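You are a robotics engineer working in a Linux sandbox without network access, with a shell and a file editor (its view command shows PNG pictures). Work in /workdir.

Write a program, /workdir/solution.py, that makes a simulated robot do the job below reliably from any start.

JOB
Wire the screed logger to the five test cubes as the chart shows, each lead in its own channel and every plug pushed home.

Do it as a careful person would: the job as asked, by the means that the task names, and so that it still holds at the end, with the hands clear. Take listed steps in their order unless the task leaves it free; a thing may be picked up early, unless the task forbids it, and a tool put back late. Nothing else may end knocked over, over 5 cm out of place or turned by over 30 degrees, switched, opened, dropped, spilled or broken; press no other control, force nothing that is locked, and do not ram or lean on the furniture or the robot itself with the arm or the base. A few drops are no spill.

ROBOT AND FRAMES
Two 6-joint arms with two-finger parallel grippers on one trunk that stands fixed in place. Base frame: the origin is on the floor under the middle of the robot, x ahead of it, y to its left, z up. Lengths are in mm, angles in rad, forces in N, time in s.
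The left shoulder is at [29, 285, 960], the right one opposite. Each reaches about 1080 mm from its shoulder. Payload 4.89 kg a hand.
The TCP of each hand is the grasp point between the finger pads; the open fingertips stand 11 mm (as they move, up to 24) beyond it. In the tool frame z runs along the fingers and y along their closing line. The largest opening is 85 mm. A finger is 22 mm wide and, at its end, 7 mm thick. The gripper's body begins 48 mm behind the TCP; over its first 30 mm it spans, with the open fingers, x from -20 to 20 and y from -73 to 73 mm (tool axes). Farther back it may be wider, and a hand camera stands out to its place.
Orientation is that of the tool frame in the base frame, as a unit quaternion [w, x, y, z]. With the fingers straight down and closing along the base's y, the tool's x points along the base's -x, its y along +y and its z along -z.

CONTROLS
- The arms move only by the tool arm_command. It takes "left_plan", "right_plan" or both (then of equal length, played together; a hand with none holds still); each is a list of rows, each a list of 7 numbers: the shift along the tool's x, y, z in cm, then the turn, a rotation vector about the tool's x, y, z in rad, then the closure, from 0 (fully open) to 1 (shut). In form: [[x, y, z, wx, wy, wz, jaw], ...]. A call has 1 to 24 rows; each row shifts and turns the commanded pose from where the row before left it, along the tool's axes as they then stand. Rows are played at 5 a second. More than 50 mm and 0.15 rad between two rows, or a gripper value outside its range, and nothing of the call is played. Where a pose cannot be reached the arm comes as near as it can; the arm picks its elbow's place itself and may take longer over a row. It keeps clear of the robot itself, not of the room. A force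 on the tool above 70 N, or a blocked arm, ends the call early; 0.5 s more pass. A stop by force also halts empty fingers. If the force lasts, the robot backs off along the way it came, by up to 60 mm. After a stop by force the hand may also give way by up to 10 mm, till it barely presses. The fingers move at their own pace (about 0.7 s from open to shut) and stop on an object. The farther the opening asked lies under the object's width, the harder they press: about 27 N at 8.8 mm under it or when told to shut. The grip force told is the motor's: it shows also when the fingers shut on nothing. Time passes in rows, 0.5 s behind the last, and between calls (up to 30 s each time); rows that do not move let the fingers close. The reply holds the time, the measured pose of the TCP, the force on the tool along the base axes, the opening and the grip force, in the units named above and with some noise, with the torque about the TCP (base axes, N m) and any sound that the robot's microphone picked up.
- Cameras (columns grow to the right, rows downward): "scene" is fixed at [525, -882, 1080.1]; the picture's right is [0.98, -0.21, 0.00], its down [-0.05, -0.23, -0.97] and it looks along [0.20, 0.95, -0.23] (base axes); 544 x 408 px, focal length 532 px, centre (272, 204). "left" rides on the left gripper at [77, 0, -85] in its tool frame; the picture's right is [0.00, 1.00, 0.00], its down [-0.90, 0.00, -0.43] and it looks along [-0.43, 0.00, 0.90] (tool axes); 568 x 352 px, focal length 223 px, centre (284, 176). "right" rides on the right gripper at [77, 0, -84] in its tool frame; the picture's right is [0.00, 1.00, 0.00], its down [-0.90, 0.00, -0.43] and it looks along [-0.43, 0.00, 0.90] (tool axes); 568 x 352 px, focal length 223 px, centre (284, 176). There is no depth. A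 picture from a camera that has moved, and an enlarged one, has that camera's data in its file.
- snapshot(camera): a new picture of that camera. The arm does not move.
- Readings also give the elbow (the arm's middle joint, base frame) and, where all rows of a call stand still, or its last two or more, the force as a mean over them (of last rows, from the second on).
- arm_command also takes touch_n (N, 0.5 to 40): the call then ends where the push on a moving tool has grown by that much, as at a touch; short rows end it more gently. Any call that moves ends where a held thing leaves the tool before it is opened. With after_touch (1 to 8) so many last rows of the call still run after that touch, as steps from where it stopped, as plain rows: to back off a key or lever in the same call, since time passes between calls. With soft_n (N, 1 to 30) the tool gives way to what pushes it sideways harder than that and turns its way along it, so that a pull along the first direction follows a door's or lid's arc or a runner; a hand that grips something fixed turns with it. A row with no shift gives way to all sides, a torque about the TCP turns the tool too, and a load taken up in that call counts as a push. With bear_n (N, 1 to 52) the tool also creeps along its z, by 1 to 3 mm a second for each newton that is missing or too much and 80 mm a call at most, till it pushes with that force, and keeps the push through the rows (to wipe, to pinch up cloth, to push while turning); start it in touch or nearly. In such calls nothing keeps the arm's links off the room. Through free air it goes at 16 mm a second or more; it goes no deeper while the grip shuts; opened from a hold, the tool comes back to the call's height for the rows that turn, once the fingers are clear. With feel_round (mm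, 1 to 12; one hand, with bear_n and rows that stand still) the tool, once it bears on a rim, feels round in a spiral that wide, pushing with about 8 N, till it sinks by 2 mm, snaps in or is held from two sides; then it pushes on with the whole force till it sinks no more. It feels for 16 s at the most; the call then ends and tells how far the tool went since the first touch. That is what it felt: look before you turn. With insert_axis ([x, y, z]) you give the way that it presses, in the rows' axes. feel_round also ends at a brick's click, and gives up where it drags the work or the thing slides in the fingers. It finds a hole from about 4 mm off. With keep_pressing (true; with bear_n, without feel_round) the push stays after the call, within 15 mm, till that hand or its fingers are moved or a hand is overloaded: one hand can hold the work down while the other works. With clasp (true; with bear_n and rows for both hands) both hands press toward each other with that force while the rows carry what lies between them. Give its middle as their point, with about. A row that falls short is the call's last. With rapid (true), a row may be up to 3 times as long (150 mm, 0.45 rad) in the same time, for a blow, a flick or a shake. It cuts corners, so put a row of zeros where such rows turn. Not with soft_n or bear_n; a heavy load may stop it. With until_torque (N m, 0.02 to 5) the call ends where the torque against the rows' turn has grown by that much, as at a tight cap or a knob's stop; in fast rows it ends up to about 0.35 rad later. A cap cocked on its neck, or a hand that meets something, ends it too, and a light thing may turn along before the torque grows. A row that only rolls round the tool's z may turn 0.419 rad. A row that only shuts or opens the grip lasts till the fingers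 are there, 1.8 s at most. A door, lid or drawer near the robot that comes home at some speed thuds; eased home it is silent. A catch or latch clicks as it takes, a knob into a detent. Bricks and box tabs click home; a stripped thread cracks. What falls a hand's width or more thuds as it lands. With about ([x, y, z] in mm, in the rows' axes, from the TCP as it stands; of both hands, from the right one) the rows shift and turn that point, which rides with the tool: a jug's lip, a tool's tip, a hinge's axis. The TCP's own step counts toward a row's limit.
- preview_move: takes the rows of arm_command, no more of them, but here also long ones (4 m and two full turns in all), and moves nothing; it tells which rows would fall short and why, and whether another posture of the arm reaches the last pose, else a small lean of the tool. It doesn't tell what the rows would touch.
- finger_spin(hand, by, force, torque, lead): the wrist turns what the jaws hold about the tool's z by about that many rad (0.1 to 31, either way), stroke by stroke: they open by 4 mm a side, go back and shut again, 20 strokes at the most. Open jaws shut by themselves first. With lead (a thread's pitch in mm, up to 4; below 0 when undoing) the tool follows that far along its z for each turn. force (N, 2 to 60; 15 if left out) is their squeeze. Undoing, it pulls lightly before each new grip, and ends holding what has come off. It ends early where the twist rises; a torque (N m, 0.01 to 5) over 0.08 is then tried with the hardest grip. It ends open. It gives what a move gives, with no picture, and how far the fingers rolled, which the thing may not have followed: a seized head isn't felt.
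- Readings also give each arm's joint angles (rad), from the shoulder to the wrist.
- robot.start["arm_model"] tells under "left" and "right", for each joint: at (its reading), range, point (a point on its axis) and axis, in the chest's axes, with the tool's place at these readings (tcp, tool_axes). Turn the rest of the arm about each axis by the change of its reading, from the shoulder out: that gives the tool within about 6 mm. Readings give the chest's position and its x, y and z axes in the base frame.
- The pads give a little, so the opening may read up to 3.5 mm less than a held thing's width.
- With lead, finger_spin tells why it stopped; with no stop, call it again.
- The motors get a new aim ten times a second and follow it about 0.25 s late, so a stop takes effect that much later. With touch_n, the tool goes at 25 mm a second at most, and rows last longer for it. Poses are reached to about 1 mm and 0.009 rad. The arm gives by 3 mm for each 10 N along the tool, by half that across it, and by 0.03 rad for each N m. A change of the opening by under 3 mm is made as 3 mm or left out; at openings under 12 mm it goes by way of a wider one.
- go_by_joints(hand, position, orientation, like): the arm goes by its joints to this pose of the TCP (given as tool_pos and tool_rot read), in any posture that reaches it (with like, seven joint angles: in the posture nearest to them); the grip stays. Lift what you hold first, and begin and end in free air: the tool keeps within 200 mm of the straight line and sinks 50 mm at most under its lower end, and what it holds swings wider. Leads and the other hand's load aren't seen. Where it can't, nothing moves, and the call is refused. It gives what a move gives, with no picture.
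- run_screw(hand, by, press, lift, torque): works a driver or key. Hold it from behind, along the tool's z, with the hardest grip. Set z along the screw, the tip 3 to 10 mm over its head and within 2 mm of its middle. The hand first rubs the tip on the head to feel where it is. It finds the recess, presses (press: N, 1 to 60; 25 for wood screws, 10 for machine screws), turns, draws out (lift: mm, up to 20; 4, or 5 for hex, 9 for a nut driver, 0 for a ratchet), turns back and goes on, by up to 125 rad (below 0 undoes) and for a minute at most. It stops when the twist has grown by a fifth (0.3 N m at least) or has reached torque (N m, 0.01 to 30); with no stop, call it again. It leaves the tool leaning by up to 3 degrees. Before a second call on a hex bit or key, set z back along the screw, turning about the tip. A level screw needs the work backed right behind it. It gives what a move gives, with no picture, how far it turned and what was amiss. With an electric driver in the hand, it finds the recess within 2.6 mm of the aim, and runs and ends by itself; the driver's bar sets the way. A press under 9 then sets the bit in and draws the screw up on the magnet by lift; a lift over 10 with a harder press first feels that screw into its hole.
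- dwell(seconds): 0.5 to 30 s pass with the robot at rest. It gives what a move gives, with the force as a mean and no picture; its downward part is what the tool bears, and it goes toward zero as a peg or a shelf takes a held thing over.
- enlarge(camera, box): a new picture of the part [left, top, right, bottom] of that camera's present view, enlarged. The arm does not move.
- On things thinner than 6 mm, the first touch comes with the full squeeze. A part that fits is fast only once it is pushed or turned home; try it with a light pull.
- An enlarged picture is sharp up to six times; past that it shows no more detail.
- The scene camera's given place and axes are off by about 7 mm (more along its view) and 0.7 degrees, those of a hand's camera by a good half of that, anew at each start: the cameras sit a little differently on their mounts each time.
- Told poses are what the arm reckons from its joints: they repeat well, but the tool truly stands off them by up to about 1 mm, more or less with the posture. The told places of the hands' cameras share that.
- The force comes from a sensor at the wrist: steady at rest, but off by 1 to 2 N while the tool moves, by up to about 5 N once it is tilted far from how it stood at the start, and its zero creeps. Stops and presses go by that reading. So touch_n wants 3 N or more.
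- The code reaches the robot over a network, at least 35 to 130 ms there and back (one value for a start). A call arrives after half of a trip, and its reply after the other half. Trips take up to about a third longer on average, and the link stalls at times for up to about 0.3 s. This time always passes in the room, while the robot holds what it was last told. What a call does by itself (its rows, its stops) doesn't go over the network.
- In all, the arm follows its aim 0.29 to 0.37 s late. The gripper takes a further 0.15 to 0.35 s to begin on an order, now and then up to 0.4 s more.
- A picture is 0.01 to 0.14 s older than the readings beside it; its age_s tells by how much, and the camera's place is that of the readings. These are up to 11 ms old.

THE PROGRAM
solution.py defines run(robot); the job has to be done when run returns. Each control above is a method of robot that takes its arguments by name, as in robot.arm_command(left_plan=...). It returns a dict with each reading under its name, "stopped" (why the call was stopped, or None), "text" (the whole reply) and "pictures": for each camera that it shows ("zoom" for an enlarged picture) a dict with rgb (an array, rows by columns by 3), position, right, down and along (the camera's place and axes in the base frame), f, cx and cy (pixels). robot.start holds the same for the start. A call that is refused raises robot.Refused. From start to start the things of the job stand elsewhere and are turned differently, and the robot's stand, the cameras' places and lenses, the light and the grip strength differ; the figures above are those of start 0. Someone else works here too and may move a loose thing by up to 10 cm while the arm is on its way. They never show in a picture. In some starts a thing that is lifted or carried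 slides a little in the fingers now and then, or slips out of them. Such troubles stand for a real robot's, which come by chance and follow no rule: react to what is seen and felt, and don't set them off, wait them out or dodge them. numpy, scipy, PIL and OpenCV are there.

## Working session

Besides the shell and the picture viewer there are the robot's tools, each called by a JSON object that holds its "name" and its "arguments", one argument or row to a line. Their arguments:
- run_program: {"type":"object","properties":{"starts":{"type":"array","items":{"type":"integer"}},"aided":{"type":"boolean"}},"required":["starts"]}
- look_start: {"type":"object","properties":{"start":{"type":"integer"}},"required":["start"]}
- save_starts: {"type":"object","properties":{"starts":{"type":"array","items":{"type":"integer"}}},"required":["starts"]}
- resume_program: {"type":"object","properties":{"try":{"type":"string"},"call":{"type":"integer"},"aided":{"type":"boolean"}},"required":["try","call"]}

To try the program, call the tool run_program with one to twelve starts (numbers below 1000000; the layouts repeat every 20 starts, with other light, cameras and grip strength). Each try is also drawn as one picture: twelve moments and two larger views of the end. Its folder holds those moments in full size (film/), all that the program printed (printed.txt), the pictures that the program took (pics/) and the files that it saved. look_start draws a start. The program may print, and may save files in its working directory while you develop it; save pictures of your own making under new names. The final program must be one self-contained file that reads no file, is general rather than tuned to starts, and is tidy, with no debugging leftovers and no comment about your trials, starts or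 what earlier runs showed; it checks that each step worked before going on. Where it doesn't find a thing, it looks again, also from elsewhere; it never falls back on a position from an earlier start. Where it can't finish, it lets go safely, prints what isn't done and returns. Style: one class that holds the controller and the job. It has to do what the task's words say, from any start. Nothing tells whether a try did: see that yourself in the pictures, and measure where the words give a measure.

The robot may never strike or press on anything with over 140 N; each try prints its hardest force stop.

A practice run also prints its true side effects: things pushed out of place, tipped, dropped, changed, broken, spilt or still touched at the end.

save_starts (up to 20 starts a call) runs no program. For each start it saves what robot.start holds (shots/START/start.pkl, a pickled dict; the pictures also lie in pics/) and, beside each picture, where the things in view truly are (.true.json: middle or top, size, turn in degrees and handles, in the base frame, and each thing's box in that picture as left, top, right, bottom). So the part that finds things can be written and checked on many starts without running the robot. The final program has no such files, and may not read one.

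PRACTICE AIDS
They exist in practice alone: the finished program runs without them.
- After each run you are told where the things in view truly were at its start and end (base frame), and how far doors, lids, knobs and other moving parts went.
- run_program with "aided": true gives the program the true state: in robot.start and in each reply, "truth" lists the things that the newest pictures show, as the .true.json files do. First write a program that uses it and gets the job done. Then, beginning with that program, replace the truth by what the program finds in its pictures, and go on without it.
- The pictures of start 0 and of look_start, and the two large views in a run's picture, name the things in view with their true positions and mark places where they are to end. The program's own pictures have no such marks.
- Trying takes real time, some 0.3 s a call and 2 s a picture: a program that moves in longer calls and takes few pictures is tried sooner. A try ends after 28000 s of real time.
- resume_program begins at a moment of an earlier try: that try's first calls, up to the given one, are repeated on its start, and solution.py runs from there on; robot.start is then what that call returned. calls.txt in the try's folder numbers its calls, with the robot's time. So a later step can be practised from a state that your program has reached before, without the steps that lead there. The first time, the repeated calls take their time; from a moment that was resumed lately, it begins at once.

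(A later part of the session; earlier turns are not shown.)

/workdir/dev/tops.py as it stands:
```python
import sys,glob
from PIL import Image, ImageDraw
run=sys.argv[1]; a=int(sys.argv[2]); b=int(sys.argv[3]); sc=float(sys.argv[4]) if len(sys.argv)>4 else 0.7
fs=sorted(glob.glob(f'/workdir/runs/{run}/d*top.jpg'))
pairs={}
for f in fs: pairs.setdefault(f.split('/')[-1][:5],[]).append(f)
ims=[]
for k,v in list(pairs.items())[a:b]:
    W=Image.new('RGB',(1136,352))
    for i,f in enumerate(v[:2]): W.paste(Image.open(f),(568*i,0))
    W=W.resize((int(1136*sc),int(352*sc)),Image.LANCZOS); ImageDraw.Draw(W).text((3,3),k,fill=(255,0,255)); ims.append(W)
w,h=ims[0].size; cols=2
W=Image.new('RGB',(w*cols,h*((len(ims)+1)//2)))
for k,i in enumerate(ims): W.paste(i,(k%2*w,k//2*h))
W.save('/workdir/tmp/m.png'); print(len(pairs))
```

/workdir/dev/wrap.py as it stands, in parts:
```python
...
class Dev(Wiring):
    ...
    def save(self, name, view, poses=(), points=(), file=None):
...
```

{"name": "run_program", "arguments": {
  "starts": [209,212,213,214,215,216,217,218,219,229,237,239]
}}

```text
start 209: the program ran to its end; ended at 949 s after 517 calls; force stops 0; side effects: none; picture: runs/025_start209/film.png
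truly, at the start (base frame, mm): red lead middle [676.0, 148.0, 743.0]; red plug middle [761.0, 205.0, 747.0], turned -73.0 degrees; red plug middle [778.0, 148.0, 747.0], turned -73.0 degrees; yellow lead middle [714.0, 306.0, 743.0]; yellow plug middle [791.0, 374.0, 747.0], turned -65.0 degrees; yellow plug middle [816.0, 320.0, 747.0], turned -65.0 degrees; blue lead middle [749.0, -265.0, 743.0]; blue plug middle [845.0, -229.0, 747.0], turned -86.0 degrees; blue plug middle [848.0, -288.0, 747.0], turned -86.0 degrees; green lead middle [710.0, 16.0, 743.0]; green plug middle [790.0, 81.0, 747.0], turned -68.0 degrees; green plug middle [813.0, 26.0, 747.0], turned -68.0 degrees; white lead middle [676.0, -99.0, 742.0]; white plug middle [762.0, -43.0, 747.0], turned -74.0 degrees; white plug middle [778.0, -100.0, 747.0], turned -74.0 degrees; gypsum cube middle [913.0, 311.0, 775.0], turned -87.0 degrees
truly, at the end (base frame, mm): red lead middle [790.0, 198.0, 754.0]; red plug middle [876.0, 311.0, 775.0], turned -90.0 degrees; red plug middle [876.0, 86.0, 775.0], turned -90.0 degrees; yellow lead middle [781.0, 134.0, 757.0]; yellow plug middle [876.0, 224.0, 775.0], turned -90.0 degrees; yellow plug middle [876.0, 48.0, 775.0], turned -90.0 degrees; blue lead middle [785.0, -95.0, 760.0]; blue plug middle [876.0, 9.0, 775.0], turned -89.0 degrees; blue plug middle [876.0, -204.0, 775.0], turned -90.0 degrees; green lead middle [782.0, 59.0, 754.0]; green plug middle [876.0, 146.0, 775.0], turned -90.0 degrees; green plug middle [876.0, -28.0, 775.0], turned -90.0 degrees; white lead middle [780.0, -96.0, 756.0]; white plug middle [876.0, -66.0, 775.0], turned -90.0 degrees; white plug middle [876.0, -126.0, 775.0], turned -90.0 degrees; dark stain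 pot middle [713.0, 615.0, 763.0], turned -90.0 degrees
[517 t949] END hhhhhhhhhh wR wL gR bL bR >gL rR gL >yR rL yR yL @31 yL

start 212: the program ran to its end; ended at 896 s after 485 calls; force stops 0; side effects: none; picture: runs/025_start212/film.png
truly, at the start (base frame, mm): red lead middle [644.0, 170.0, 743.0]; red plug middle [739.0, 209.0, 747.0], turned -85.0 degrees; red plug middle [744.0, 149.0, 747.0], turned -85.0 degrees; yellow lead middle [650.0, 313.0, 743.0]; yellow plug middle [743.0, 357.0, 747.0], turned -82.0 degrees; yellow plug middle [752.0, 297.0, 747.0], turned -82.0 degrees; blue lead middle [650.0, -269.0, 743.0]; blue plug middle [736.0, -212.0, 747.0], turned -74.0 degrees; blue plug middle [753.0, -270.0, 747.0], turned -74.0 degrees; green lead middle [682.0, 99.0, 746.0]; green plug middle [789.0, 85.0, 747.0], turned -122.0 degrees; green plug middle [757.0, 35.0, 747.0], turned -122.0 degrees; white lead middle [614.0, -72.0, 742.0]; white plug middle [711.0, -37.0, 747.0], turned -87.0 degrees; white plug middle [714.0, -96.0, 747.0], turned -87.0 degrees; mortar cube middle [873.0, -204.0, 775.0], turned -90.0 degrees
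truly, at the end (base frame, mm): red lead middle [737.0, 192.0, 758.0]; red plug middle [826.0, 302.0, 775.0], turned -90.0 degrees; red plug middle [826.0, 86.0, 775.0], turned -90.0 degrees; yellow lead middle [732.0, 139.0, 756.0]; yellow plug middle [826.0, 223.0, 775.0], turned -90.0 degrees; yellow plug middle [826.0, 48.0, 775.0], turned -90.0 degrees; blue lead middle [735.0, -95.0, 760.0]; blue plug middle [826.0, 10.0, 775.0], turned -90.0 degrees; blue plug middle [826.0, -204.0, 775.0], turned -90.0 degrees; green lead middle [731.0, 48.0, 756.0]; green plug middle [826.0, 146.0, 775.0], turned -90.0 degrees; green plug middle [826.0, -28.0, 775.0], turned -90.0 degrees; white lead middle [730.0, -96.0, 755.0]; white plug middle [826.0, -66.0, 775.0], turned -90.0 degrees; white plug middle [826.0, -126.0, 775.0], turned -90.0 degrees; dark stain pot middle [663.0, 615.0, 763.0], turned -90.0 degrees
[485 t896] END hhhhhhhhhh wR wL gR bL bR >rR gL rR yR >rL yL rL

start 213: the program ran to its end; ended at 934 s after 494 calls; force stops 0; side effects: none; picture: runs/025_start213/film.png
truly, at the start (base frame, mm): red lead middle [711.0, 202.0, 743.0]; red plug middle [811.0, 221.0, 747.0], turned -96.0 degrees; red plug middle [805.0, 161.0, 747.0], turned -96.0 degrees; yellow lead middle [700.0, 335.0, 743.0]; yellow plug middle [776.0, 404.0, 747.0], turned -65.0 degrees; yellow plug middle [801.0, 350.0, 747.0], turned -65.0 degrees; blue lead middle [723.0, -308.0, 743.0]; blue plug middle [804.0, -245.0, 747.0], turned -69.0 degrees; blue plug middle [825.0, -301.0, 747.0], turned -69.0 degrees; green lead middle [711.0, 42.0, 743.0]; green plug middle [810.0, 71.0, 747.0], turned -90.0 degrees; green plug middle [809.0, 11.0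, 747.0], turned -90.0 degrees; white lead middle [700.0, -103.0, 743.0]; white plug middle [784.0, -43.0, 747.0], turned -71.0 degrees; white plug middle [803.0, -100.0, 747.0], turned -71.0 degrees; cement cube middle [923.0, 224.0, 775.0], turned -90.0 degrees
truly, at the end (base frame, mm): red lead middle [789.0, 197.0, 754.0]; red plug middle [876.0, 307.0, 775.0], turned -90.0 degrees; red plug middle [876.0, 86.0, 775.0], turned -90.0 degrees; yellow lead middle [781.0, 134.0, 756.0]; yellow plug middle [876.0, 224.0, 775.0], turned -90.0 degrees; yellow plug middle [876.0, 48.0, 775.0], turned -90.0 degrees; blue lead middle [786.0, -95.0, 760.0]; blue plug middle [876.0, 10.0, 775.0], turned -90.0 degrees; blue plug middle [876.0, -206.0, 775.0], turned -90.0 degrees; green lead middle [782.0, 59.0, 755.0]; green plug middle [876.0, 145.0, 775.0], turned -90.0 degrees; green plug middle [876.0, -28.0, 775.0], turned -90.0 degrees; white lead middle [780.0, -95.0, 756.0]; white plug middle [876.0, -66.0, 775.0], turned -90.0 degrees; white plug middle [876.0, -126.0, 775.0], turned -90.0 degrees
[494 t933] END hhhhhhhhhh wR wL gR bL bR rL >gL rR gL yR yL @19 yL

start 214: the program ran to its end; ended at 903 s after 492 calls; force stops 0; side effects: none; picture: runs/025_start214/film.png
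truly, at the start (base frame, mm): red lead middle [662.0, 138.0, 744.0]; red plug middle [753.0, 184.0, 747.0], turned -80.0 degrees; red plug middle [765.0, 124.0, 747.0], turned -82.0 degrees; yellow lead middle [588.0, 290.0, 738.0]; yellow plug middle [688.0, 310.0, 747.0], turned -95.0 degrees; yellow plug middle [683.0, 252.0, 747.0], turned -95.0 degrees; blue lead middle [607.0, -314.0, 741.0]; blue plug middle [692.0, -256.0, 747.0], turned -73.0 degrees; blue plug middle [710.0, -312.0, 747.0], turned -73.0 degrees; green lead middle [646.0, 19.0, 746.0]; green plug middle [744.0, 22.0, 747.0], turned -106.0 degrees; green plug middle [737.0, -34.0, 747.0], turned -104.0 degrees; white lead middle [673.0, -96.0, 743.0]; white plug middle [775.0, -78.0, 747.0], turned -98.0 degrees; white plug middle [766.0, -137.0, 747.0], turned -97.0 degrees; gypsum cube middle [863.0, 255.0, 775.0], turned -86.0 degrees
truly, at the end (base frame, mm): red lead middle [739.0, 144.0, 754.0]; red plug middle [826.0, 255.0, 775.0], turned -90.0 degrees; red plug middle [826.0, 36.0, 775.0], turned -90.0 degrees; yellow lead middle [731.0, 86.0, 757.0]; yellow plug middle [826.0, 174.0, 775.0], turned -90.0 degrees; yellow plug middle [826.0, -2.0, 775.0], turned -90.0 degrees; blue lead middle [735.0, -146.0, 762.0]; blue plug middle [826.0, -40.0, 775.0], turned -90.0 degrees; blue plug middle [826.0, -254.0, 775.0], turned -90.0 degrees; green lead middle [732.0, 7.0, 754.0]; green plug middle [826.0, 95.0, 775.0], turned -90.0 degrees; green plug middle [826.0, -78.0, 775.0], turned -91.0 degrees; white lead middle [730.0, -145.0, 756.0]; white plug middle [826.0, -116.0, 775.0], turned -90.0 degrees; white plug middle [826.0, -176.0, 775.0], turned -90.0 degrees; dark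 stain pot middle [663.0, 565.0, 763.0], turned -90.0 degrees
[492 t903] END hhhhhhhhhh wR wL gR bL bR >rR gL rR @-28 rR yR rL yL

start 215: the program ran to its end; ended at 848 s after 464 calls; force stops 0; side effects: none; picture: runs/025_start215/film.png
truly, at the start (base frame, mm): red lead middle [659.0, 75.0, 741.0]; red plug middle [749.0, 124.0, 747.0], turned -78.0 degrees; red plug middle [761.0, 67.0, 747.0], turned -78.0 degrees; yellow lead middle [711.0, 223.0, 743.0]; yellow plug middle [808.0, 257.0, 747.0], turned -87.0 degrees; yellow plug middle [811.0, 198.0, 747.0], turned -87.0 degrees; blue lead middle [689.0, -366.0, 743.0]; blue plug middle [760.0, -292.0, 747.0], turned -61.0 degrees; blue plug middle [789.0, -344.0, 747.0], turned -61.0 degrees; green lead middle [735.0, -75.0, 744.0]; green plug middle [813.0, -7.0, 747.0], turned -66.0 degrees; green plug middle [837.0, -62.0, 747.0], turned -65.0 degrees; white lead middle [738.0, -171.0, 744.0]; white plug middle [836.0, -138.0, 747.0], turned -87.0 degrees; white plug middle [837.0, -198.0, 747.0], turned -88.0 degrees; mortar cube middle [912.0, -310.0, 775.0], turned -91.0 degrees
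truly, at the end (base frame, mm): red lead middle [786.0, 92.0, 758.0]; red plug middle [876.0, 202.0, 775.0], turned -90.0 degrees; red plug middle [876.0, -14.0, 775.0], turned -90.0 degrees; yellow lead middle [782.0, 41.0, 755.0]; yellow plug middle [876.0, 124.0, 775.0], turned -90.0 degrees; yellow plug middle [876.0, -52.0, 775.0], turned -90.0 degrees; blue lead middle [786.0, -197.0, 761.0]; blue plug middle [876.0, -90.0, 775.0], turned -90.0 degrees; blue plug middle [876.0, -310.0, 775.0], turned -90.0 degrees; green lead middle [782.0, -48.0, 756.0]; green plug middle [876.0, 45.0, 775.0], turned -90.0 degrees; green plug middle [876.0, -128.0, 775.0], turned -90.0 degrees; white lead middle [781.0, -189.0, 757.0]; white plug middle [876.0, -166.0, 775.0], turned -90.0 degrees; white plug middle [876.0, -226.0, 775.0], turned -90.0 degrees; dark stain pot middle [713.0, 515.0, 763.0], turned -90.0 degrees
[464 t848] END hhhhhhhhhh wR wL gR gL rR bL bR >rL yR yL rL

start 216: the program ran to its end; ended at 1758 s after 976 calls; force stops 0; side effects: none; picture: runs/025_start216/film.png
truly, at the start (base frame, mm): red lead middle [734.0, 211.0, 744.0]; red plug middle [812.0, 278.0, 747.0], turned -67.0 degrees; red plug middle [835.0, 223.0, 747.0], turned -67.0 degrees; yellow lead middle [611.0, 398.0, 729.0]; yellow plug middle [711.0, 406.0, 747.0], turned -102.0 degrees; yellow plug middle [698.0, 346.0, 747.0], turned -102.0 degrees; blue lead middle [655.0, -179.0, 741.0]; blue plug middle [748.0, -133.0, 747.0], turned -81.0 degrees; blue plug middle [757.0, -192.0, 747.0], turned -81.0 degrees; green lead middle [701.0, 163.0, 743.0]; green plug middle [804.0, 149.0, 747.0], turned -113.0 degrees; green plug middle [779.0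, 95.0, 747.0], turned -114.0 degrees; white lead middle [740.0, -83.0, 743.0]; white plug middle [819.0, -18.0, 747.0], turned -67.0 degrees; white plug middle [843.0, -73.0, 747.0], turned -67.0 degrees; gypsum cube middle [919.0, 359.0, 775.0], turned -86.0 degrees
truly, at the end (base frame, mm): red lead middle [788.0, 248.0, 754.0]; red plug middle [876.0, 359.0, 775.0], turned -89.0 degrees; red plug middle [875.0, 136.0, 775.0], turned -90.0 degrees; yellow lead middle [783.0, 192.0, 754.0]; yellow plug middle [876.0, 274.0, 775.0], turned -90.0 degrees; yellow plug middle [875.0, 98.0, 775.0], turned -90.0 degrees; blue lead middle [785.0, -45.0, 760.0]; blue plug middle [875.0, 60.0, 775.0], turned -90.0 degrees; blue plug middle [876.0, -154.0, 775.0], turned -90.0 degrees; green lead middle [783.0, 114.0, 754.0]; green plug middle [876.0, 196.0, 775.0], turned -90.0 degrees; green plug middle [875.0, 22.0, 775.0], turned -91.0 degrees; white lead middle [780.0, -46.0, 756.0]; white plug middle [875.0, -16.0, 775.0], turned -90.0 degrees; white plug middle [876.0, -76.0, 775.0], turned -90.0 degrees; dark stain pot middle [713.0, 665.0, 763.0], turned -90.0 degrees
[976 t1758] END hhhhhhhhhh wL gR rR bL wR bR rL >gL !push it aside.! yR yL gL @-34 !lead is caught.! gL @-34 !lead is caught.! gL @31 !the way down.! gL @12 !the way down.! gL !the way down.! gL @31 !the way down.! gL @4 !the way down.! gL @12 !the way down.! gL @-28 !lead is caught.! gL @-34 !lead is caught.! sockp sockp againrR NOSNAP-FAST gL @12 !the way down.! gL @19 !the way down.! gL @4 !the way down.! gL @31 !the way down.! gL !the way down.! gL @19 !the way down.! gL @31 !the way down.! gL @4 !the way down.! gL @-14 !lead is caught.! gL @19 !the way down.! gL @12 !the way down.! gL @31 !the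 way down.! gL @12 !the way down.! gL @19 !the way down.! gL

start 217: the program ran to its end; ended at 926 s after 493 calls; force stops 0; side effects: none; picture: runs/025_start217/film.png
truly, at the start (base frame, mm): red lead middle [603.0, 62.0, 741.0]; red plug middle [711.0, 56.0, 747.0], turned -109.0 degrees; red plug middle [681.0, 1.0, 747.0], turned -113.0 degrees; yellow lead middle [691.0, 82.0, 744.0]; yellow plug middle [784.0, 130.0, 747.0], turned -77.0 degrees; yellow plug middle [792.0, 72.0, 747.0], turned -80.0 degrees; blue lead middle [587.0, -379.0, 738.0]; blue plug middle [684.0, -350.0, 747.0], turned -90.0 degrees; blue plug middle [684.0, -408.0, 747.0], turned -90.0 degrees; green lead middle [675.0, -66.0, 743.0]; green plug middle [777.0, -35.0, 747.0], turned -94.0 degrees; green plug middle [773.0, -95.0, 747.0], turned -94.0 degrees; white lead middle [667.0, -231.0, 743.0]; white plug middle [770.0, -225.0, 747.0], turned -103.0 degrees; white plug middle [756.0, -283.0, 747.0], turned -103.0 degrees; mortar cube middle [865.0, -361.0, 775.0], turned -100.0 degrees
truly, at the end (base frame, mm): red lead middle [738.0, 47.0, 758.0]; red plug middle [826.0, 159.0, 775.0], turned -90.0 degrees; red plug middle [826.0, -64.0, 775.0], turned -90.0 degrees; yellow lead middle [731.0, -10.0, 755.0]; yellow plug middle [826.0, 74.0, 775.0], turned -90.0 degrees; yellow plug middle [826.0, -102.0, 775.0], turned -90.0 degrees; blue lead middle [736.0, -249.0, 759.0]; blue plug middle [826.0, -140.0, 775.0], turned -90.0 degrees; blue plug middle [826.0, -361.0, 775.0], turned -91.0 degrees; green lead middle [731.0, -97.0, 756.0]; green plug middle [826.0, -4.0, 775.0], turned -90.0 degrees; green plug middle [826.0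, -178.0, 775.0], turned -90.0 degrees; white lead middle [730.0, -247.0, 755.0]; white plug middle [826.0, -216.0, 775.0], turned -90.0 degrees; white plug middle [826.0, -276.0, 775.0], turned -90.0 degrees; mortar cube middle [874.0, -362.0, 775.0], turned -90.0 degrees
[494 t926] END hhhhhhhhhh wR wL bL bR gR gL rR @-28 !the measured one).! rR @12 rR yR rL yL

start 218: the program ran to its end; ended at 846 s after 458 calls; force stops 0; side effects: none; picture: runs/025_start218/film.png
truly, at the start (base frame, mm): red lead middle [685.0, 185.0, 743.0]; red plug middle [787.0, 196.0, 747.0], turned -101.0 degrees; red plug middle [776.0, 137.0, 747.0], turned -101.0 degrees; yellow lead middle [644.0, 246.0, 739.0]; yellow plug middle [727.0, 305.0, 747.0], turned -72.0 degrees; yellow plug middle [746.0, 250.0, 747.0], turned -71.0 degrees; blue lead middle [707.0, -350.0, 743.0]; blue plug middle [798.0, -302.0, 747.0], turned -79.0 degrees; blue plug middle [809.0, -361.0, 747.0], turned -79.0 degrees; green lead middle [714.0, 6.0, 743.0]; green plug middle [810.0, 42.0, 747.0], turned -86.0 degrees; green plug middle [814.0, -18.0, 747.0], turned -86.0 degrees; white lead middle [702.0, -152.0, 743.0]; white plug middle [801.0, -123.0, 747.0], turned -91.0 degrees; white plug middle [800.0, -183.0, 747.0], turned -91.0 degrees; mortar cube middle [918.0, -259.0, 775.0], turned -95.0 degrees
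truly, at the end (base frame, mm): red lead middle [790.0, 141.0, 757.0]; red plug middle [876.0, 264.0, 775.0], turned -90.0 degrees; red plug middle [876.0, 36.0, 775.0], turned -90.0 degrees; yellow lead middle [786.0, 96.0, 757.0]; yellow plug middle [876.0, 174.0, 775.0], turned -90.0 degrees; yellow plug middle [876.0, -2.0, 775.0], turned -90.0 degrees; blue lead middle [786.0, -147.0, 760.0]; blue plug middle [876.0, -40.0, 775.0], turned -90.0 degrees; blue plug middle [876.0, -259.0, 775.0], turned -90.0 degrees; green lead middle [782.0, 8.0, 754.0]; green plug middle [876.0, 96.0, 775.0], turned -90.0 degrees; green plug middle [876.0, -78.0, 775.0], turned -90.0 degrees; white lead middle [780.0, -146.0, 756.0]; white plug middle [876.0, -116.0, 775.0], turned -90.0 degrees; white plug middle [876.0, -176.0, 775.0], turned -90.0 degrees; dark stain pot middle [713.0, 565.0, 763.0], turned -90.0 degrees
[458 t846] END hhhhhhhhhh wR wL gR gL rR bL bR yR rL yL

start 219: the program ran to its end; ended at 1375 s after 790 calls; force stops 0; side effects: none; picture: runs/025_start219/film.png
truly, at the start (base frame, mm): red lead middle [658.0, 91.0, 744.0]; red plug middle [753.0, 131.0, 747.0], turned -84.0 degrees; red plug middle [759.0, 70.0, 747.0], turned -84.0 degrees; yellow lead middle [683.0, 186.0, 743.0]; yellow plug middle [760.0, 254.0, 747.0], turned -66.0 degrees; yellow plug middle [785.0, 199.0, 747.0], turned -65.0 degrees; blue lead middle [629.0, -214.0, 742.0]; blue plug middle [731.0, -230.0, 747.0], turned -116.0 degrees; blue plug middle [704.0, -283.0, 747.0], turned -116.0 degrees; green lead middle [678.0, 16.0, 744.0]; green plug middle [780.0, 20.0, 747.0], turned -104.0 degrees; green plug middle [767.0, -38.0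, 747.0], turned -105.0 degrees; white lead middle [617.0, -172.0, 743.0]; white plug middle [700.0, -105.0, 747.0], turned -69.0 degrees; white plug middle [715.0, -162.0, 747.0], turned -67.0 degrees; gypsum cube middle [873.0, 252.0, 775.0], turned -90.0 degrees
truly, at the end (base frame, mm): red lead middle [737.0, 140.0, 753.0]; red plug middle [826.0, 248.0, 775.0], turned -89.0 degrees; red plug middle [826.0, 36.0, 775.0], turned -90.0 degrees; yellow lead middle [734.0, 98.0, 767.0]; yellow plug middle [826.0, 174.0, 775.0], turned -90.0 degrees; yellow plug middle [826.0, -2.0, 775.0], turned -90.0 degrees; blue lead middle [735.0, -146.0, 761.0]; blue plug middle [826.0, -41.0, 775.0], turned -89.0 degrees; blue plug middle [826.0, -254.0, 775.0], turned -90.0 degrees; green lead middle [734.0, 14.0, 758.0]; green plug middle [825.0, 95.0, 775.0], turned -90.0 degrees; green plug middle [826.0, -78.0, 775.0], turned -90.0 degrees; white lead middle [730.0, -147.0, 757.0]; white plug middle [826.0, -116.0, 775.0], turned -90.0 degrees; white plug middle [826.0, -176.0, 775.0], turned -90.0 degrees; mortar cube middle [874.0, -254.0, 775.0], turned -90.0 degrees
[790 t1375] END hhhhhhhhhh >bL wR wL gR bL bR gL >rR !be made out.! >rR @-34 rR @19 !the way down.! yR rL yL !push it aside.! yL @-14 !push it aside.! yL @-20 sockp sockh yL rR @31 !the way down.! rR @-34 !lead is caught.! sockp sockh rR @19 !the way down.! rR @12 !the way down.! rR @-28 !lead is caught.! sockp sockh rR @31 !the way down.! rR @19 !the way down.! rR @4 !the way down.! rR

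start 229: the program ran to its end; ended at 985 s after 517 calls; force stops 0; side effects: none; picture: runs/025_start229/film.png
truly, at the start (base frame, mm): red lead middle [676.0, 148.0, 743.0]; red plug middle [761.0, 205.0, 747.0], turned -73.0 degrees; red plug middle [778.0, 148.0, 747.0], turned -73.0 degrees; yellow lead middle [714.0, 306.0, 743.0]; yellow plug middle [791.0, 374.0, 747.0], turned -65.0 degrees; yellow plug middle [816.0, 320.0, 747.0], turned -65.0 degrees; blue lead middle [749.0, -265.0, 743.0]; blue plug middle [845.0, -229.0, 747.0], turned -86.0 degrees; blue plug middle [848.0, -288.0, 747.0], turned -86.0 degrees; green lead middle [710.0, 16.0, 743.0]; green plug middle [790.0, 81.0, 747.0], turned -68.0 degrees; green plug middle [813.0, 26.0, 747.0], turned -68.0 degrees; white lead middle [676.0, -99.0, 742.0]; white plug middle [762.0, -43.0, 747.0], turned -74.0 degrees; white plug middle [778.0, -100.0, 747.0], turned -74.0 degrees; gypsum cube middle [913.0, 311.0, 775.0], turned -87.0 degrees
truly, at the end (base frame, mm): red lead middle [790.0, 198.0, 754.0]; red plug middle [876.0, 311.0, 775.0], turned -90.0 degrees; red plug middle [876.0, 86.0, 775.0], turned -90.0 degrees; yellow lead middle [781.0, 133.0, 756.0]; yellow plug middle [876.0, 224.0, 775.0], turned -90.0 degrees; yellow plug middle [876.0, 48.0, 775.0], turned -90.0 degrees; blue lead middle [785.0, -95.0, 760.0]; blue plug middle [876.0, 9.0, 775.0], turned -89.0 degrees; blue plug middle [876.0, -204.0, 775.0], turned -90.0 degrees; green lead middle [782.0, 59.0, 755.0]; green plug middle [876.0, 146.0, 775.0], turned -90.0 degrees; green plug middle [876.0, -28.0, 775.0], turned -90.0 degrees; white lead middle [780.0, -95.0, 756.0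]; white plug middle [876.0, -66.0, 775.0], turned -90.0 degrees; white plug middle [876.0, -126.0, 775.0], turned -90.0 degrees; dark stain pot middle [713.0, 615.0, 763.0], turned -90.0 degrees
[517 t984] END hhhhhhhhhh wR wL gR bL bR >gL rR gL >yR rL yR yL @31 yL

start 237: the program ran to its end; ended at 1071 s after 574 calls; force stops 0; side effects: none; picture: runs/025_start237/film.png
truly, at the start (base frame, mm): red lead middle [603.0, 63.0, 741.0]; red plug middle [710.0, 56.0, 747.0], turned -109.0 degrees; red plug middle [681.0, 1.0, 747.0], turned -113.0 degrees; yellow lead middle [691.0, 82.0, 744.0]; yellow plug middle [784.0, 131.0, 747.0], turned -77.0 degrees; yellow plug middle [792.0, 72.0, 747.0], turned -80.0 degrees; blue lead middle [587.0, -379.0, 738.0]; blue plug middle [685.0, -350.0, 747.0], turned -90.0 degrees; blue plug middle [685.0, -408.0, 747.0], turned -90.0 degrees; green lead middle [675.0, -66.0, 743.0]; green plug middle [777.0, -35.0, 747.0], turned -94.0 degrees; green plug middle [773.0, -94.0, 747.0], turned -94.0 degrees; white lead middle [667.0, -231.0, 743.0]; white plug middle [770.0, -225.0, 747.0], turned -103.0 degrees; white plug middle [756.0, -283.0, 747.0], turned -103.0 degrees; gypsum cube middle [863.0, 160.0, 775.0], turned -91.0 degrees
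truly, at the end (base frame, mm): red lead middle [738.0, 49.0, 756.0]; red plug middle [826.0, 160.0, 775.0], turned -90.0 degrees; red plug middle [826.0, -64.0, 775.0], turned -90.0 degrees; yellow lead middle [732.0, -8.0, 754.0]; yellow plug middle [826.0, 74.0, 775.0], turned -90.0 degrees; yellow plug middle [826.0, -102.0, 775.0], turned -91.0 degrees; blue lead middle [737.0, -249.0, 759.0]; blue plug middle [826.0, -140.0, 775.0], turned -89.0 degrees; blue plug middle [826.0, -362.0, 775.0], turned -91.0 degrees; green lead middle [731.0, -98.0, 756.0]; green plug middle [826.0, -4.0, 775.0], turned -90.0 degrees; green plug middle [826.0, -178.0, 775.0], turned -90.0 degrees; white lead middle [730.0, -247.0, 755.0]; white plug middle [826.0, -216.0, 775.0], turned -90.0 degrees; white plug middle [826.0, -276.0, 775.0], turned -90.0 degrees; mortar cube middle [874.0, -362.0, 775.0], turned -90.0 degrees
[574 t1070] END hhhhhhhhhh wR wL bL bR gR gL rR @-28 rR >rL yR >rL @31 !the way down.! >rL @31 !the way down.! >rL @-34 yL rL

start 239: the program ran to its end; ended at 1046 s after 583 calls; force stops 0; side effects: none; picture: runs/025_start239/film.png
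truly, at the start (base frame, mm): red lead middle [658.0, 91.0, 744.0]; red plug middle [753.0, 131.0, 747.0], turned -84.0 degrees; red plug middle [759.0, 70.0, 747.0], turned -84.0 degrees; yellow lead middle [683.0, 186.0, 743.0]; yellow plug middle [760.0, 254.0, 747.0], turned -66.0 degrees; yellow plug middle [785.0, 199.0, 747.0], turned -65.0 degrees; blue lead middle [629.0, -214.0, 742.0]; blue plug middle [731.0, -230.0, 747.0], turned -116.0 degrees; blue plug middle [704.0, -283.0, 747.0], turned -116.0 degrees; green lead middle [678.0, 16.0, 744.0]; green plug middle [780.0, 20.0, 747.0], turned -104.0 degrees; green plug middle [767.0, -38.0, 747.0], turned -105.0 degrees; white lead middle [617.0, -172.0, 743.0]; white plug middle [700.0, -105.0, 747.0], turned -69.0 degrees; white plug middle [715.0, -162.0, 747.0], turned -67.0 degrees; mortar cube middle [873.0, -254.0, 775.0], turned -90.0 degrees
truly, at the end (base frame, mm): red lead middle [737.0, 147.0, 755.0]; red plug middle [826.0, 252.0, 775.0], turned -90.0 degrees; red plug middle [826.0, 36.0, 775.0], turned -90.0 degrees; yellow lead middle [732.0, 97.0, 756.0]; yellow plug middle [826.0, 174.0, 775.0], turned -90.0 degrees; yellow plug middle [826.0, -2.0, 775.0], turned -90.0 degrees; blue lead middle [735.0, -145.0, 761.0]; blue plug middle [826.0, -40.0, 775.0], turned -90.0 degrees; blue plug middle [826.0, -254.0, 775.0], turned -90.0 degrees; green lead middle [731.0, -1.0, 754.0]; green plug middle [825.0, 93.0, 775.0], turned -89.0 degrees; green plug middle [826.0, -78.0, 775.0], turned -90.0 degrees; white lead middle [730.0, -147.0, 756.0]; white plug middle [826.0, -116.0, 775.0], turned -90.0 degrees; white plug middle [826.0, -176.0, 775.0], turned -90.0 degrees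; mortar cube middle [874.0, -254.0, 775.0], turned -90.0 degrees
[583 t1046] END hhhhhhhhhh >bL wR wL gR bL bR gL >rR !be made out.! >rR @31 rR !the plug alone.! rR @-14 !lead is caught.! socke sockh rR yR >rL yL rL
```

```bash
cd /workdir && grep -n "measured one" -B8 runs/025_start217/log.txt | grep -v "look " | cut -c1-330 | head -14; python dev/tops.py 025_start216 4 16
```

```text
442-   312 t565.7 right n=2 {} pos [644.8, 14.8, 781.9] F [-0.1, -1.2, -0.8] op 13.7  
443-   313 t569.3 right n=14 {'touch_n': 3.5} pos [648.5, 13.3, 765.1] F [-0.7, -1.2, 1.8] op 13.7  
444-   314 t570.9 right n=2 {} pos [648.2, 13.0, 765.0] F [-1.4, -2.4, 1.9] op 8.1  
445-[314 t571] grip miss(tool) [ 0.1 -0.2  1.1] op 8.10 force 38.70
446-   315 t572.2 right n=3 {'touch_n': 12} pos [648.5, 12.9, 771.1] F [-0.6, -0.8, -1.4] op 8.1  
447-   316 t574.3 right n=4 {'touch_n': 4.5} pos [623.6, 23.5, 772.2] F [0.4, -1.4, -1.4] op 8.1  
448-[316 t574] spot rR [752.1 -46.6] 0.58
449-   318 t580.1 right n=25 {'touch_n': 4.5} pos [675.3, -14.2, 828.3] F [-0.4, -0.6, -0.8] op 0.0 stopped in row 13 (right hand): the held thing left the tool 
450:[318 t580] SETBACK Setback: the right hand was stopped (stopped in row 13 (right hand): the held thing left the tool; the commanded pose is now the measured one).
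--
714-      socket green home met 0.76 like 0.84 gap -1.3
715-      socket white home met 0.56 like 0.91 gap -1.5
716-      socket blue home met 0.80 like 0.94 gap -1.1
717-      socket red home met 0.79 like 0.86 gap -1.1
37
```

View /workdir/tmp/m.png

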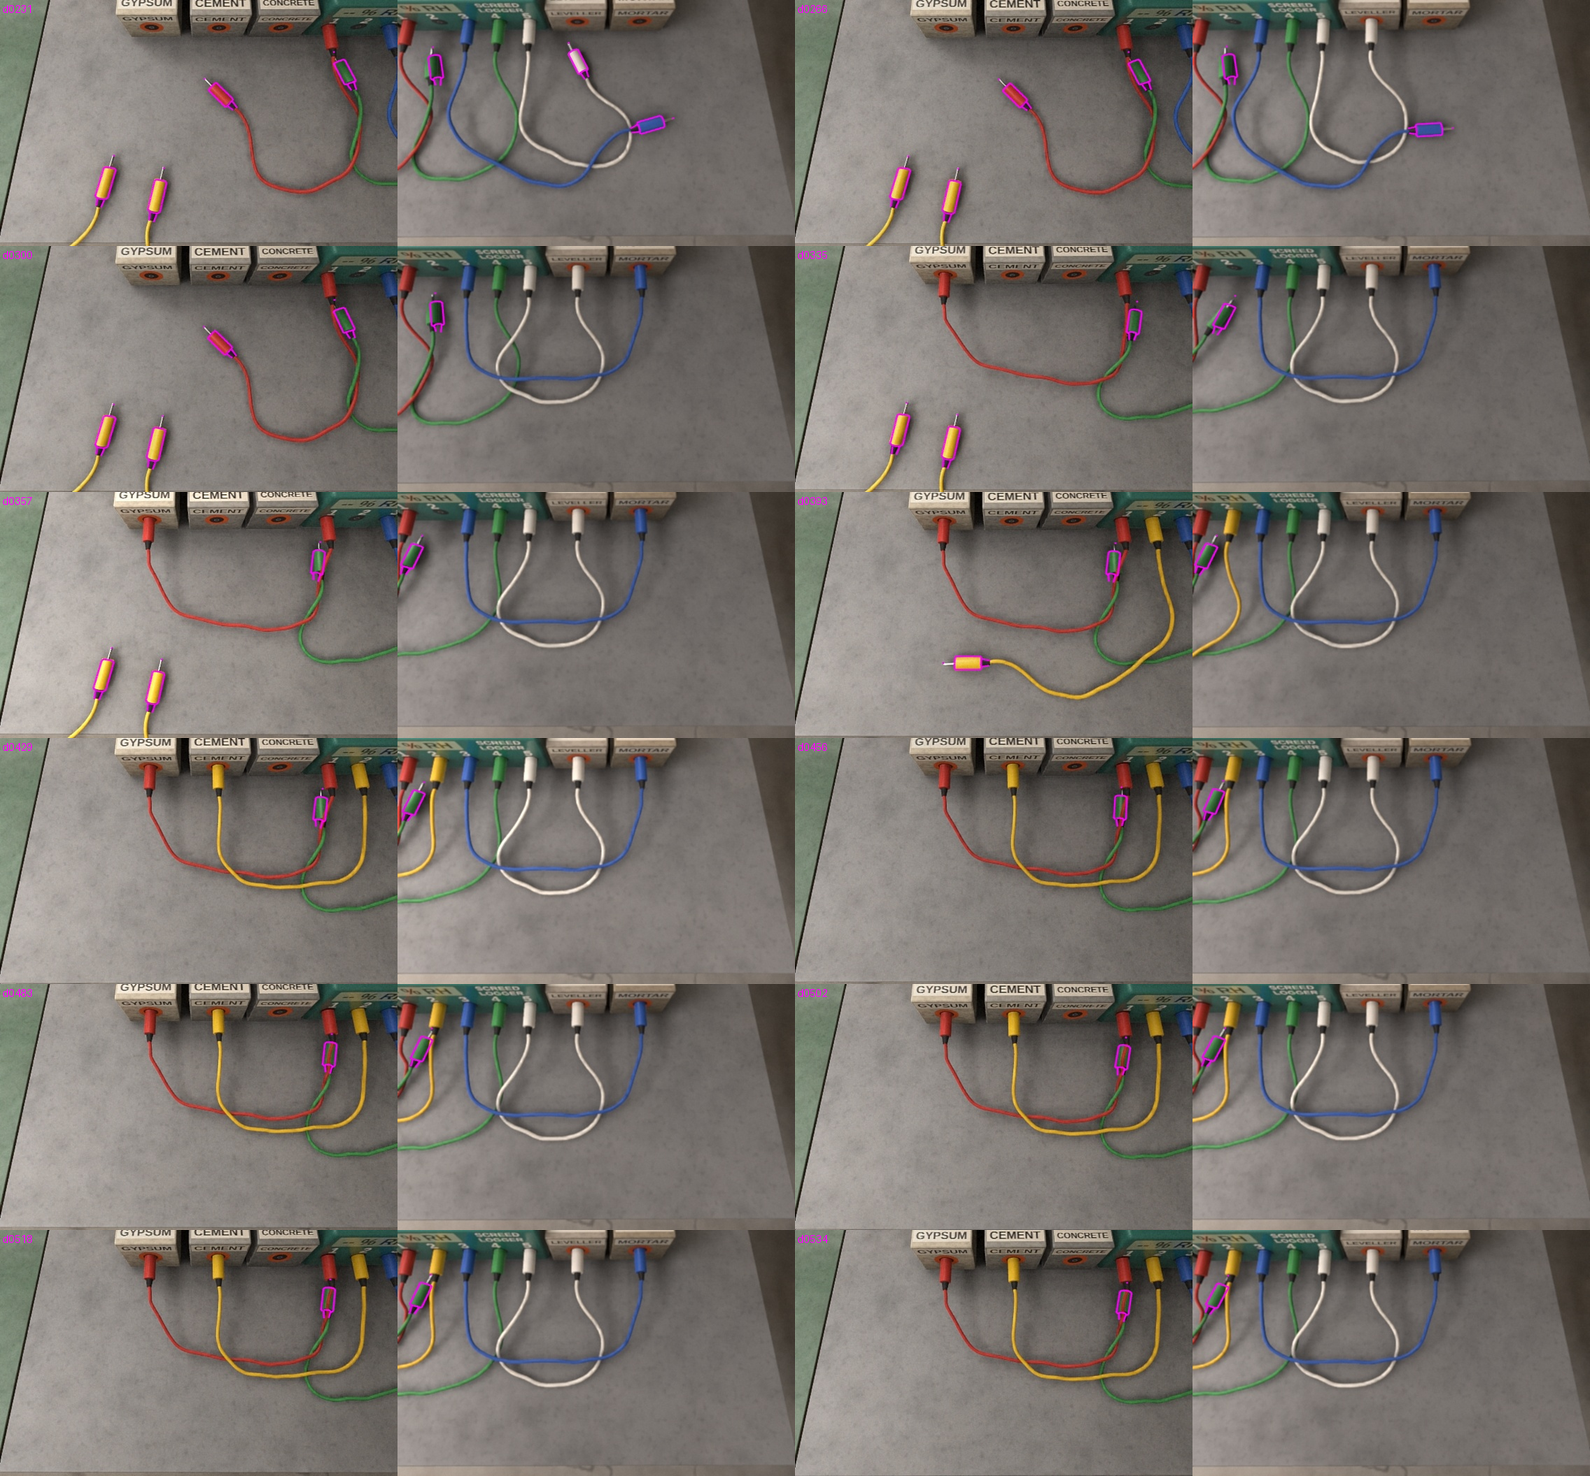

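```bash
cd /workdir && python dev/tops.py 025_start216 0 4 0.6 && cp tmp/m.png tmp/m1.png && python dev/tops.py 025_start219 6 20 0.6 && python - <<'P'
from PIL import Image
a,b=Image.open('/workdir/tmp/m1.png'),Image.open('/workdir/tmp/m.png')
W=Image.new('RGB',(a.width,a.height+b.height+10),'white'); W.paste(a,(0,0)); W.paste(b,(0,a.height+10)); W.save('/workdir/tmp/m.png')
P
grep -n "ACT\|SETBACK\|grip miss\| plug " runs/025_start216/log.txt | sed -n '22,200p' | sed 's/true None//; s/Setback: the//' | cut -d: -f2- | cut -c1-130 | tail -62
```

```text
37
26
[626 t1130] SETBACK  lead is caught.
[645 t1163] ACT againrR
[652 t1178] grip miss(tool) [-0.1  0.4  2.3] op 13.90 force 32.40
[672 t1213] ACT gL
[678 t1220] plug green [839.1 122.8 748.5] [-20.7  -4.3] 1.01 met 0.82 clutter 0.29 grip (12, -1.1, 18.8) 
[680 t1225] grip miss(tool) [ -0.2  -0.4 -28.8] op 18.50 force 0.10
[680 t1225] SETBACK  fingers met something on the way down.
[691 t1246] ACT gL
[697 t1254] plug green [839.3 124.6 748.7] [-19.1  -4.8] 1.00 met 0.53 clutter 0.48 grip (19, -1.1, 18.8) 
[699 t1258] grip miss(tool) [  0.7  -1.3 -32.7] op 18.70 force 0.10
[699 t1258] SETBACK  fingers met something on the way down.
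[710 t1281] ACT gL
[716 t1288] plug green [839.6 125.7 748.6] [-18.9  -4.3] 1.01 met 0.80 clutter 0.88 grip (4, -1.1, 18.8) 
[718 t1293] grip miss(tool) [  0.1   0.1 -29.9] op 18.50 force 0.00
[718 t1293] SETBACK  fingers met something on the way down.
[729 t1315] ACT gL
[735 t1323] plug green [839.6 125.6 748.6] [-18.5  -3.5] 1.00 met 0.80 clutter 0.88 grip (31, -1.1, 12.0) 
[737 t1328] grip miss(tool) [ -0.1   0.4 -34.2] op 11.30 force 0.10
[737 t1328] SETBACK  fingers met something on the way down.
[748 t1349] ACT gL
[754 t1356] plug green [839.8 127.1 749.2] [-17.6  -4.7] 0.99 met 0.67 clutter 1.15 grip (-4, 0.0, 21.0) 
[755 t1359] grip miss(tool) [  0.1   0.7 -24. ] op 20.90 force 0.00
[755 t1359] SETBACK  fingers met something on the way down.
[764 t1378] ACT gL
[770 t1385] plug green [839.9 125.3 748.3] [-18.5  -3.4] 1.01 met 0.81 clutter 1.07 grip (19, -1.1, 18.8) 
[772 t1390] grip miss(tool) [  0.1  -0.  -34.9] op 18.50 force 0.00
[772 t1390] SETBACK  fingers met something on the way down.
[783 t1411] ACT gL
[789 t1419] plug green [839.8 125.9 748.6] [-19.   -3.7] 1.01 met 0.80 clutter 1.19 grip (31, -1.1, 12.0) 
[791 t1423] grip miss(tool) [ -0.2  -0.2 -35.2] op 11.50 force 0.00
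[791 t1423] SETBACK  fingers met something on the way down.
[802 t1444] ACT gL
[808 t1452] plug green [840.1 126.6 748.4] [-18.   -4.2] 1.00 met 0.56 clutter 1.27 grip (4, -1.1, 18.8) 
[810 t1456] grip miss(tool) [  0.3  -0.4 -29.5] op 18.50 force 0.10
[810 t1456] SETBACK  fingers met something on the way down.
[821 t1477] ACT gL
[827 t1484] plug green [840.  126.6 748.7] [-18.1  -3.6] 1.01 met 0.79 clutter 1.38 grip (-14, 0.0, 21.0) 
[832 t1496] grip miss(tool) [1.3 0.5 3.3] op 14.40 force 32.60
[836 t1503] SETBACK  lead is caught.
[849 t1530] ACT gL
[855 t1537] plug green [823.3 125.3 749.9] [-20.3 -10.1] 1.00 met 0.76 clutter 0.22 grip (19, -0.6, 19.8) 
[857 t1542] grip miss(tool) [ -0.3   0.2 -27.6] op 19.90 force 0.40
[857 t1542] SETBACK  fingers met something on the way down.
[868 t1563] ACT gL
[874 t1570] plug green [822.4 124.  750.7] [-22.8 -11.1] 1.00 met 0.59 clutter 0.20 grip (12, -1.1, 18.8) 
[876 t1575] grip miss(tool) [  0.1   0.8 -22.1] op 18.70 force 0.00
[876 t1575] SETBACK  fingers met something on the way down.
[887 t1596] ACT gL
[893 t1604] plug green [821.7 122.7 751.6] [-24.4 -12. ] 1.00 met 0.86 clutter 0.25 grip (31, 0.0, 12.0) 
[895 t1609] grip miss(tool) [ -0.1  -0.2 -34.2] op 11.50 force 0.10
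[895 t1609] SETBACK  fingers met something on the way down.
[906 t1630] ACT gL
[912 t1638] plug green [822.1 122.5 750.9] [-24.5 -11.6] 1.01 met 0.85 clutter 0.49 grip (12, 0.0, 21.0) 
[913 t1641] grip miss(tool) [ -0.6   0.4 -23.4] op 20.40 force 0.10
[913 t1641] SETBACK  fingers met something on the way down.
[922 t1660] ACT gL
[928 t1667] plug green [822.2 122.5 750.8] [-24.6 -11.6] 1.00 met 0.78 clutter 0.53 grip (19, 1.1, 18.8) 
[930 t1672] grip miss(tool) [ -0.5   0.9 -27.2] op 19.20 force 0.10
[930 t1672] SETBACK  fingers met something on the way down.
[941 t1693] ACT gL
[947 t1701] plug green [821.9 121.7 751.1] [-25.9 -10.6] 1.00 met 0.87 clutter 0.47 grip (-4, -1.1, 18.8) 
[952 t1712] grip miss(tool) [0.  0.  1.5] op 13.70 force 33.10
```

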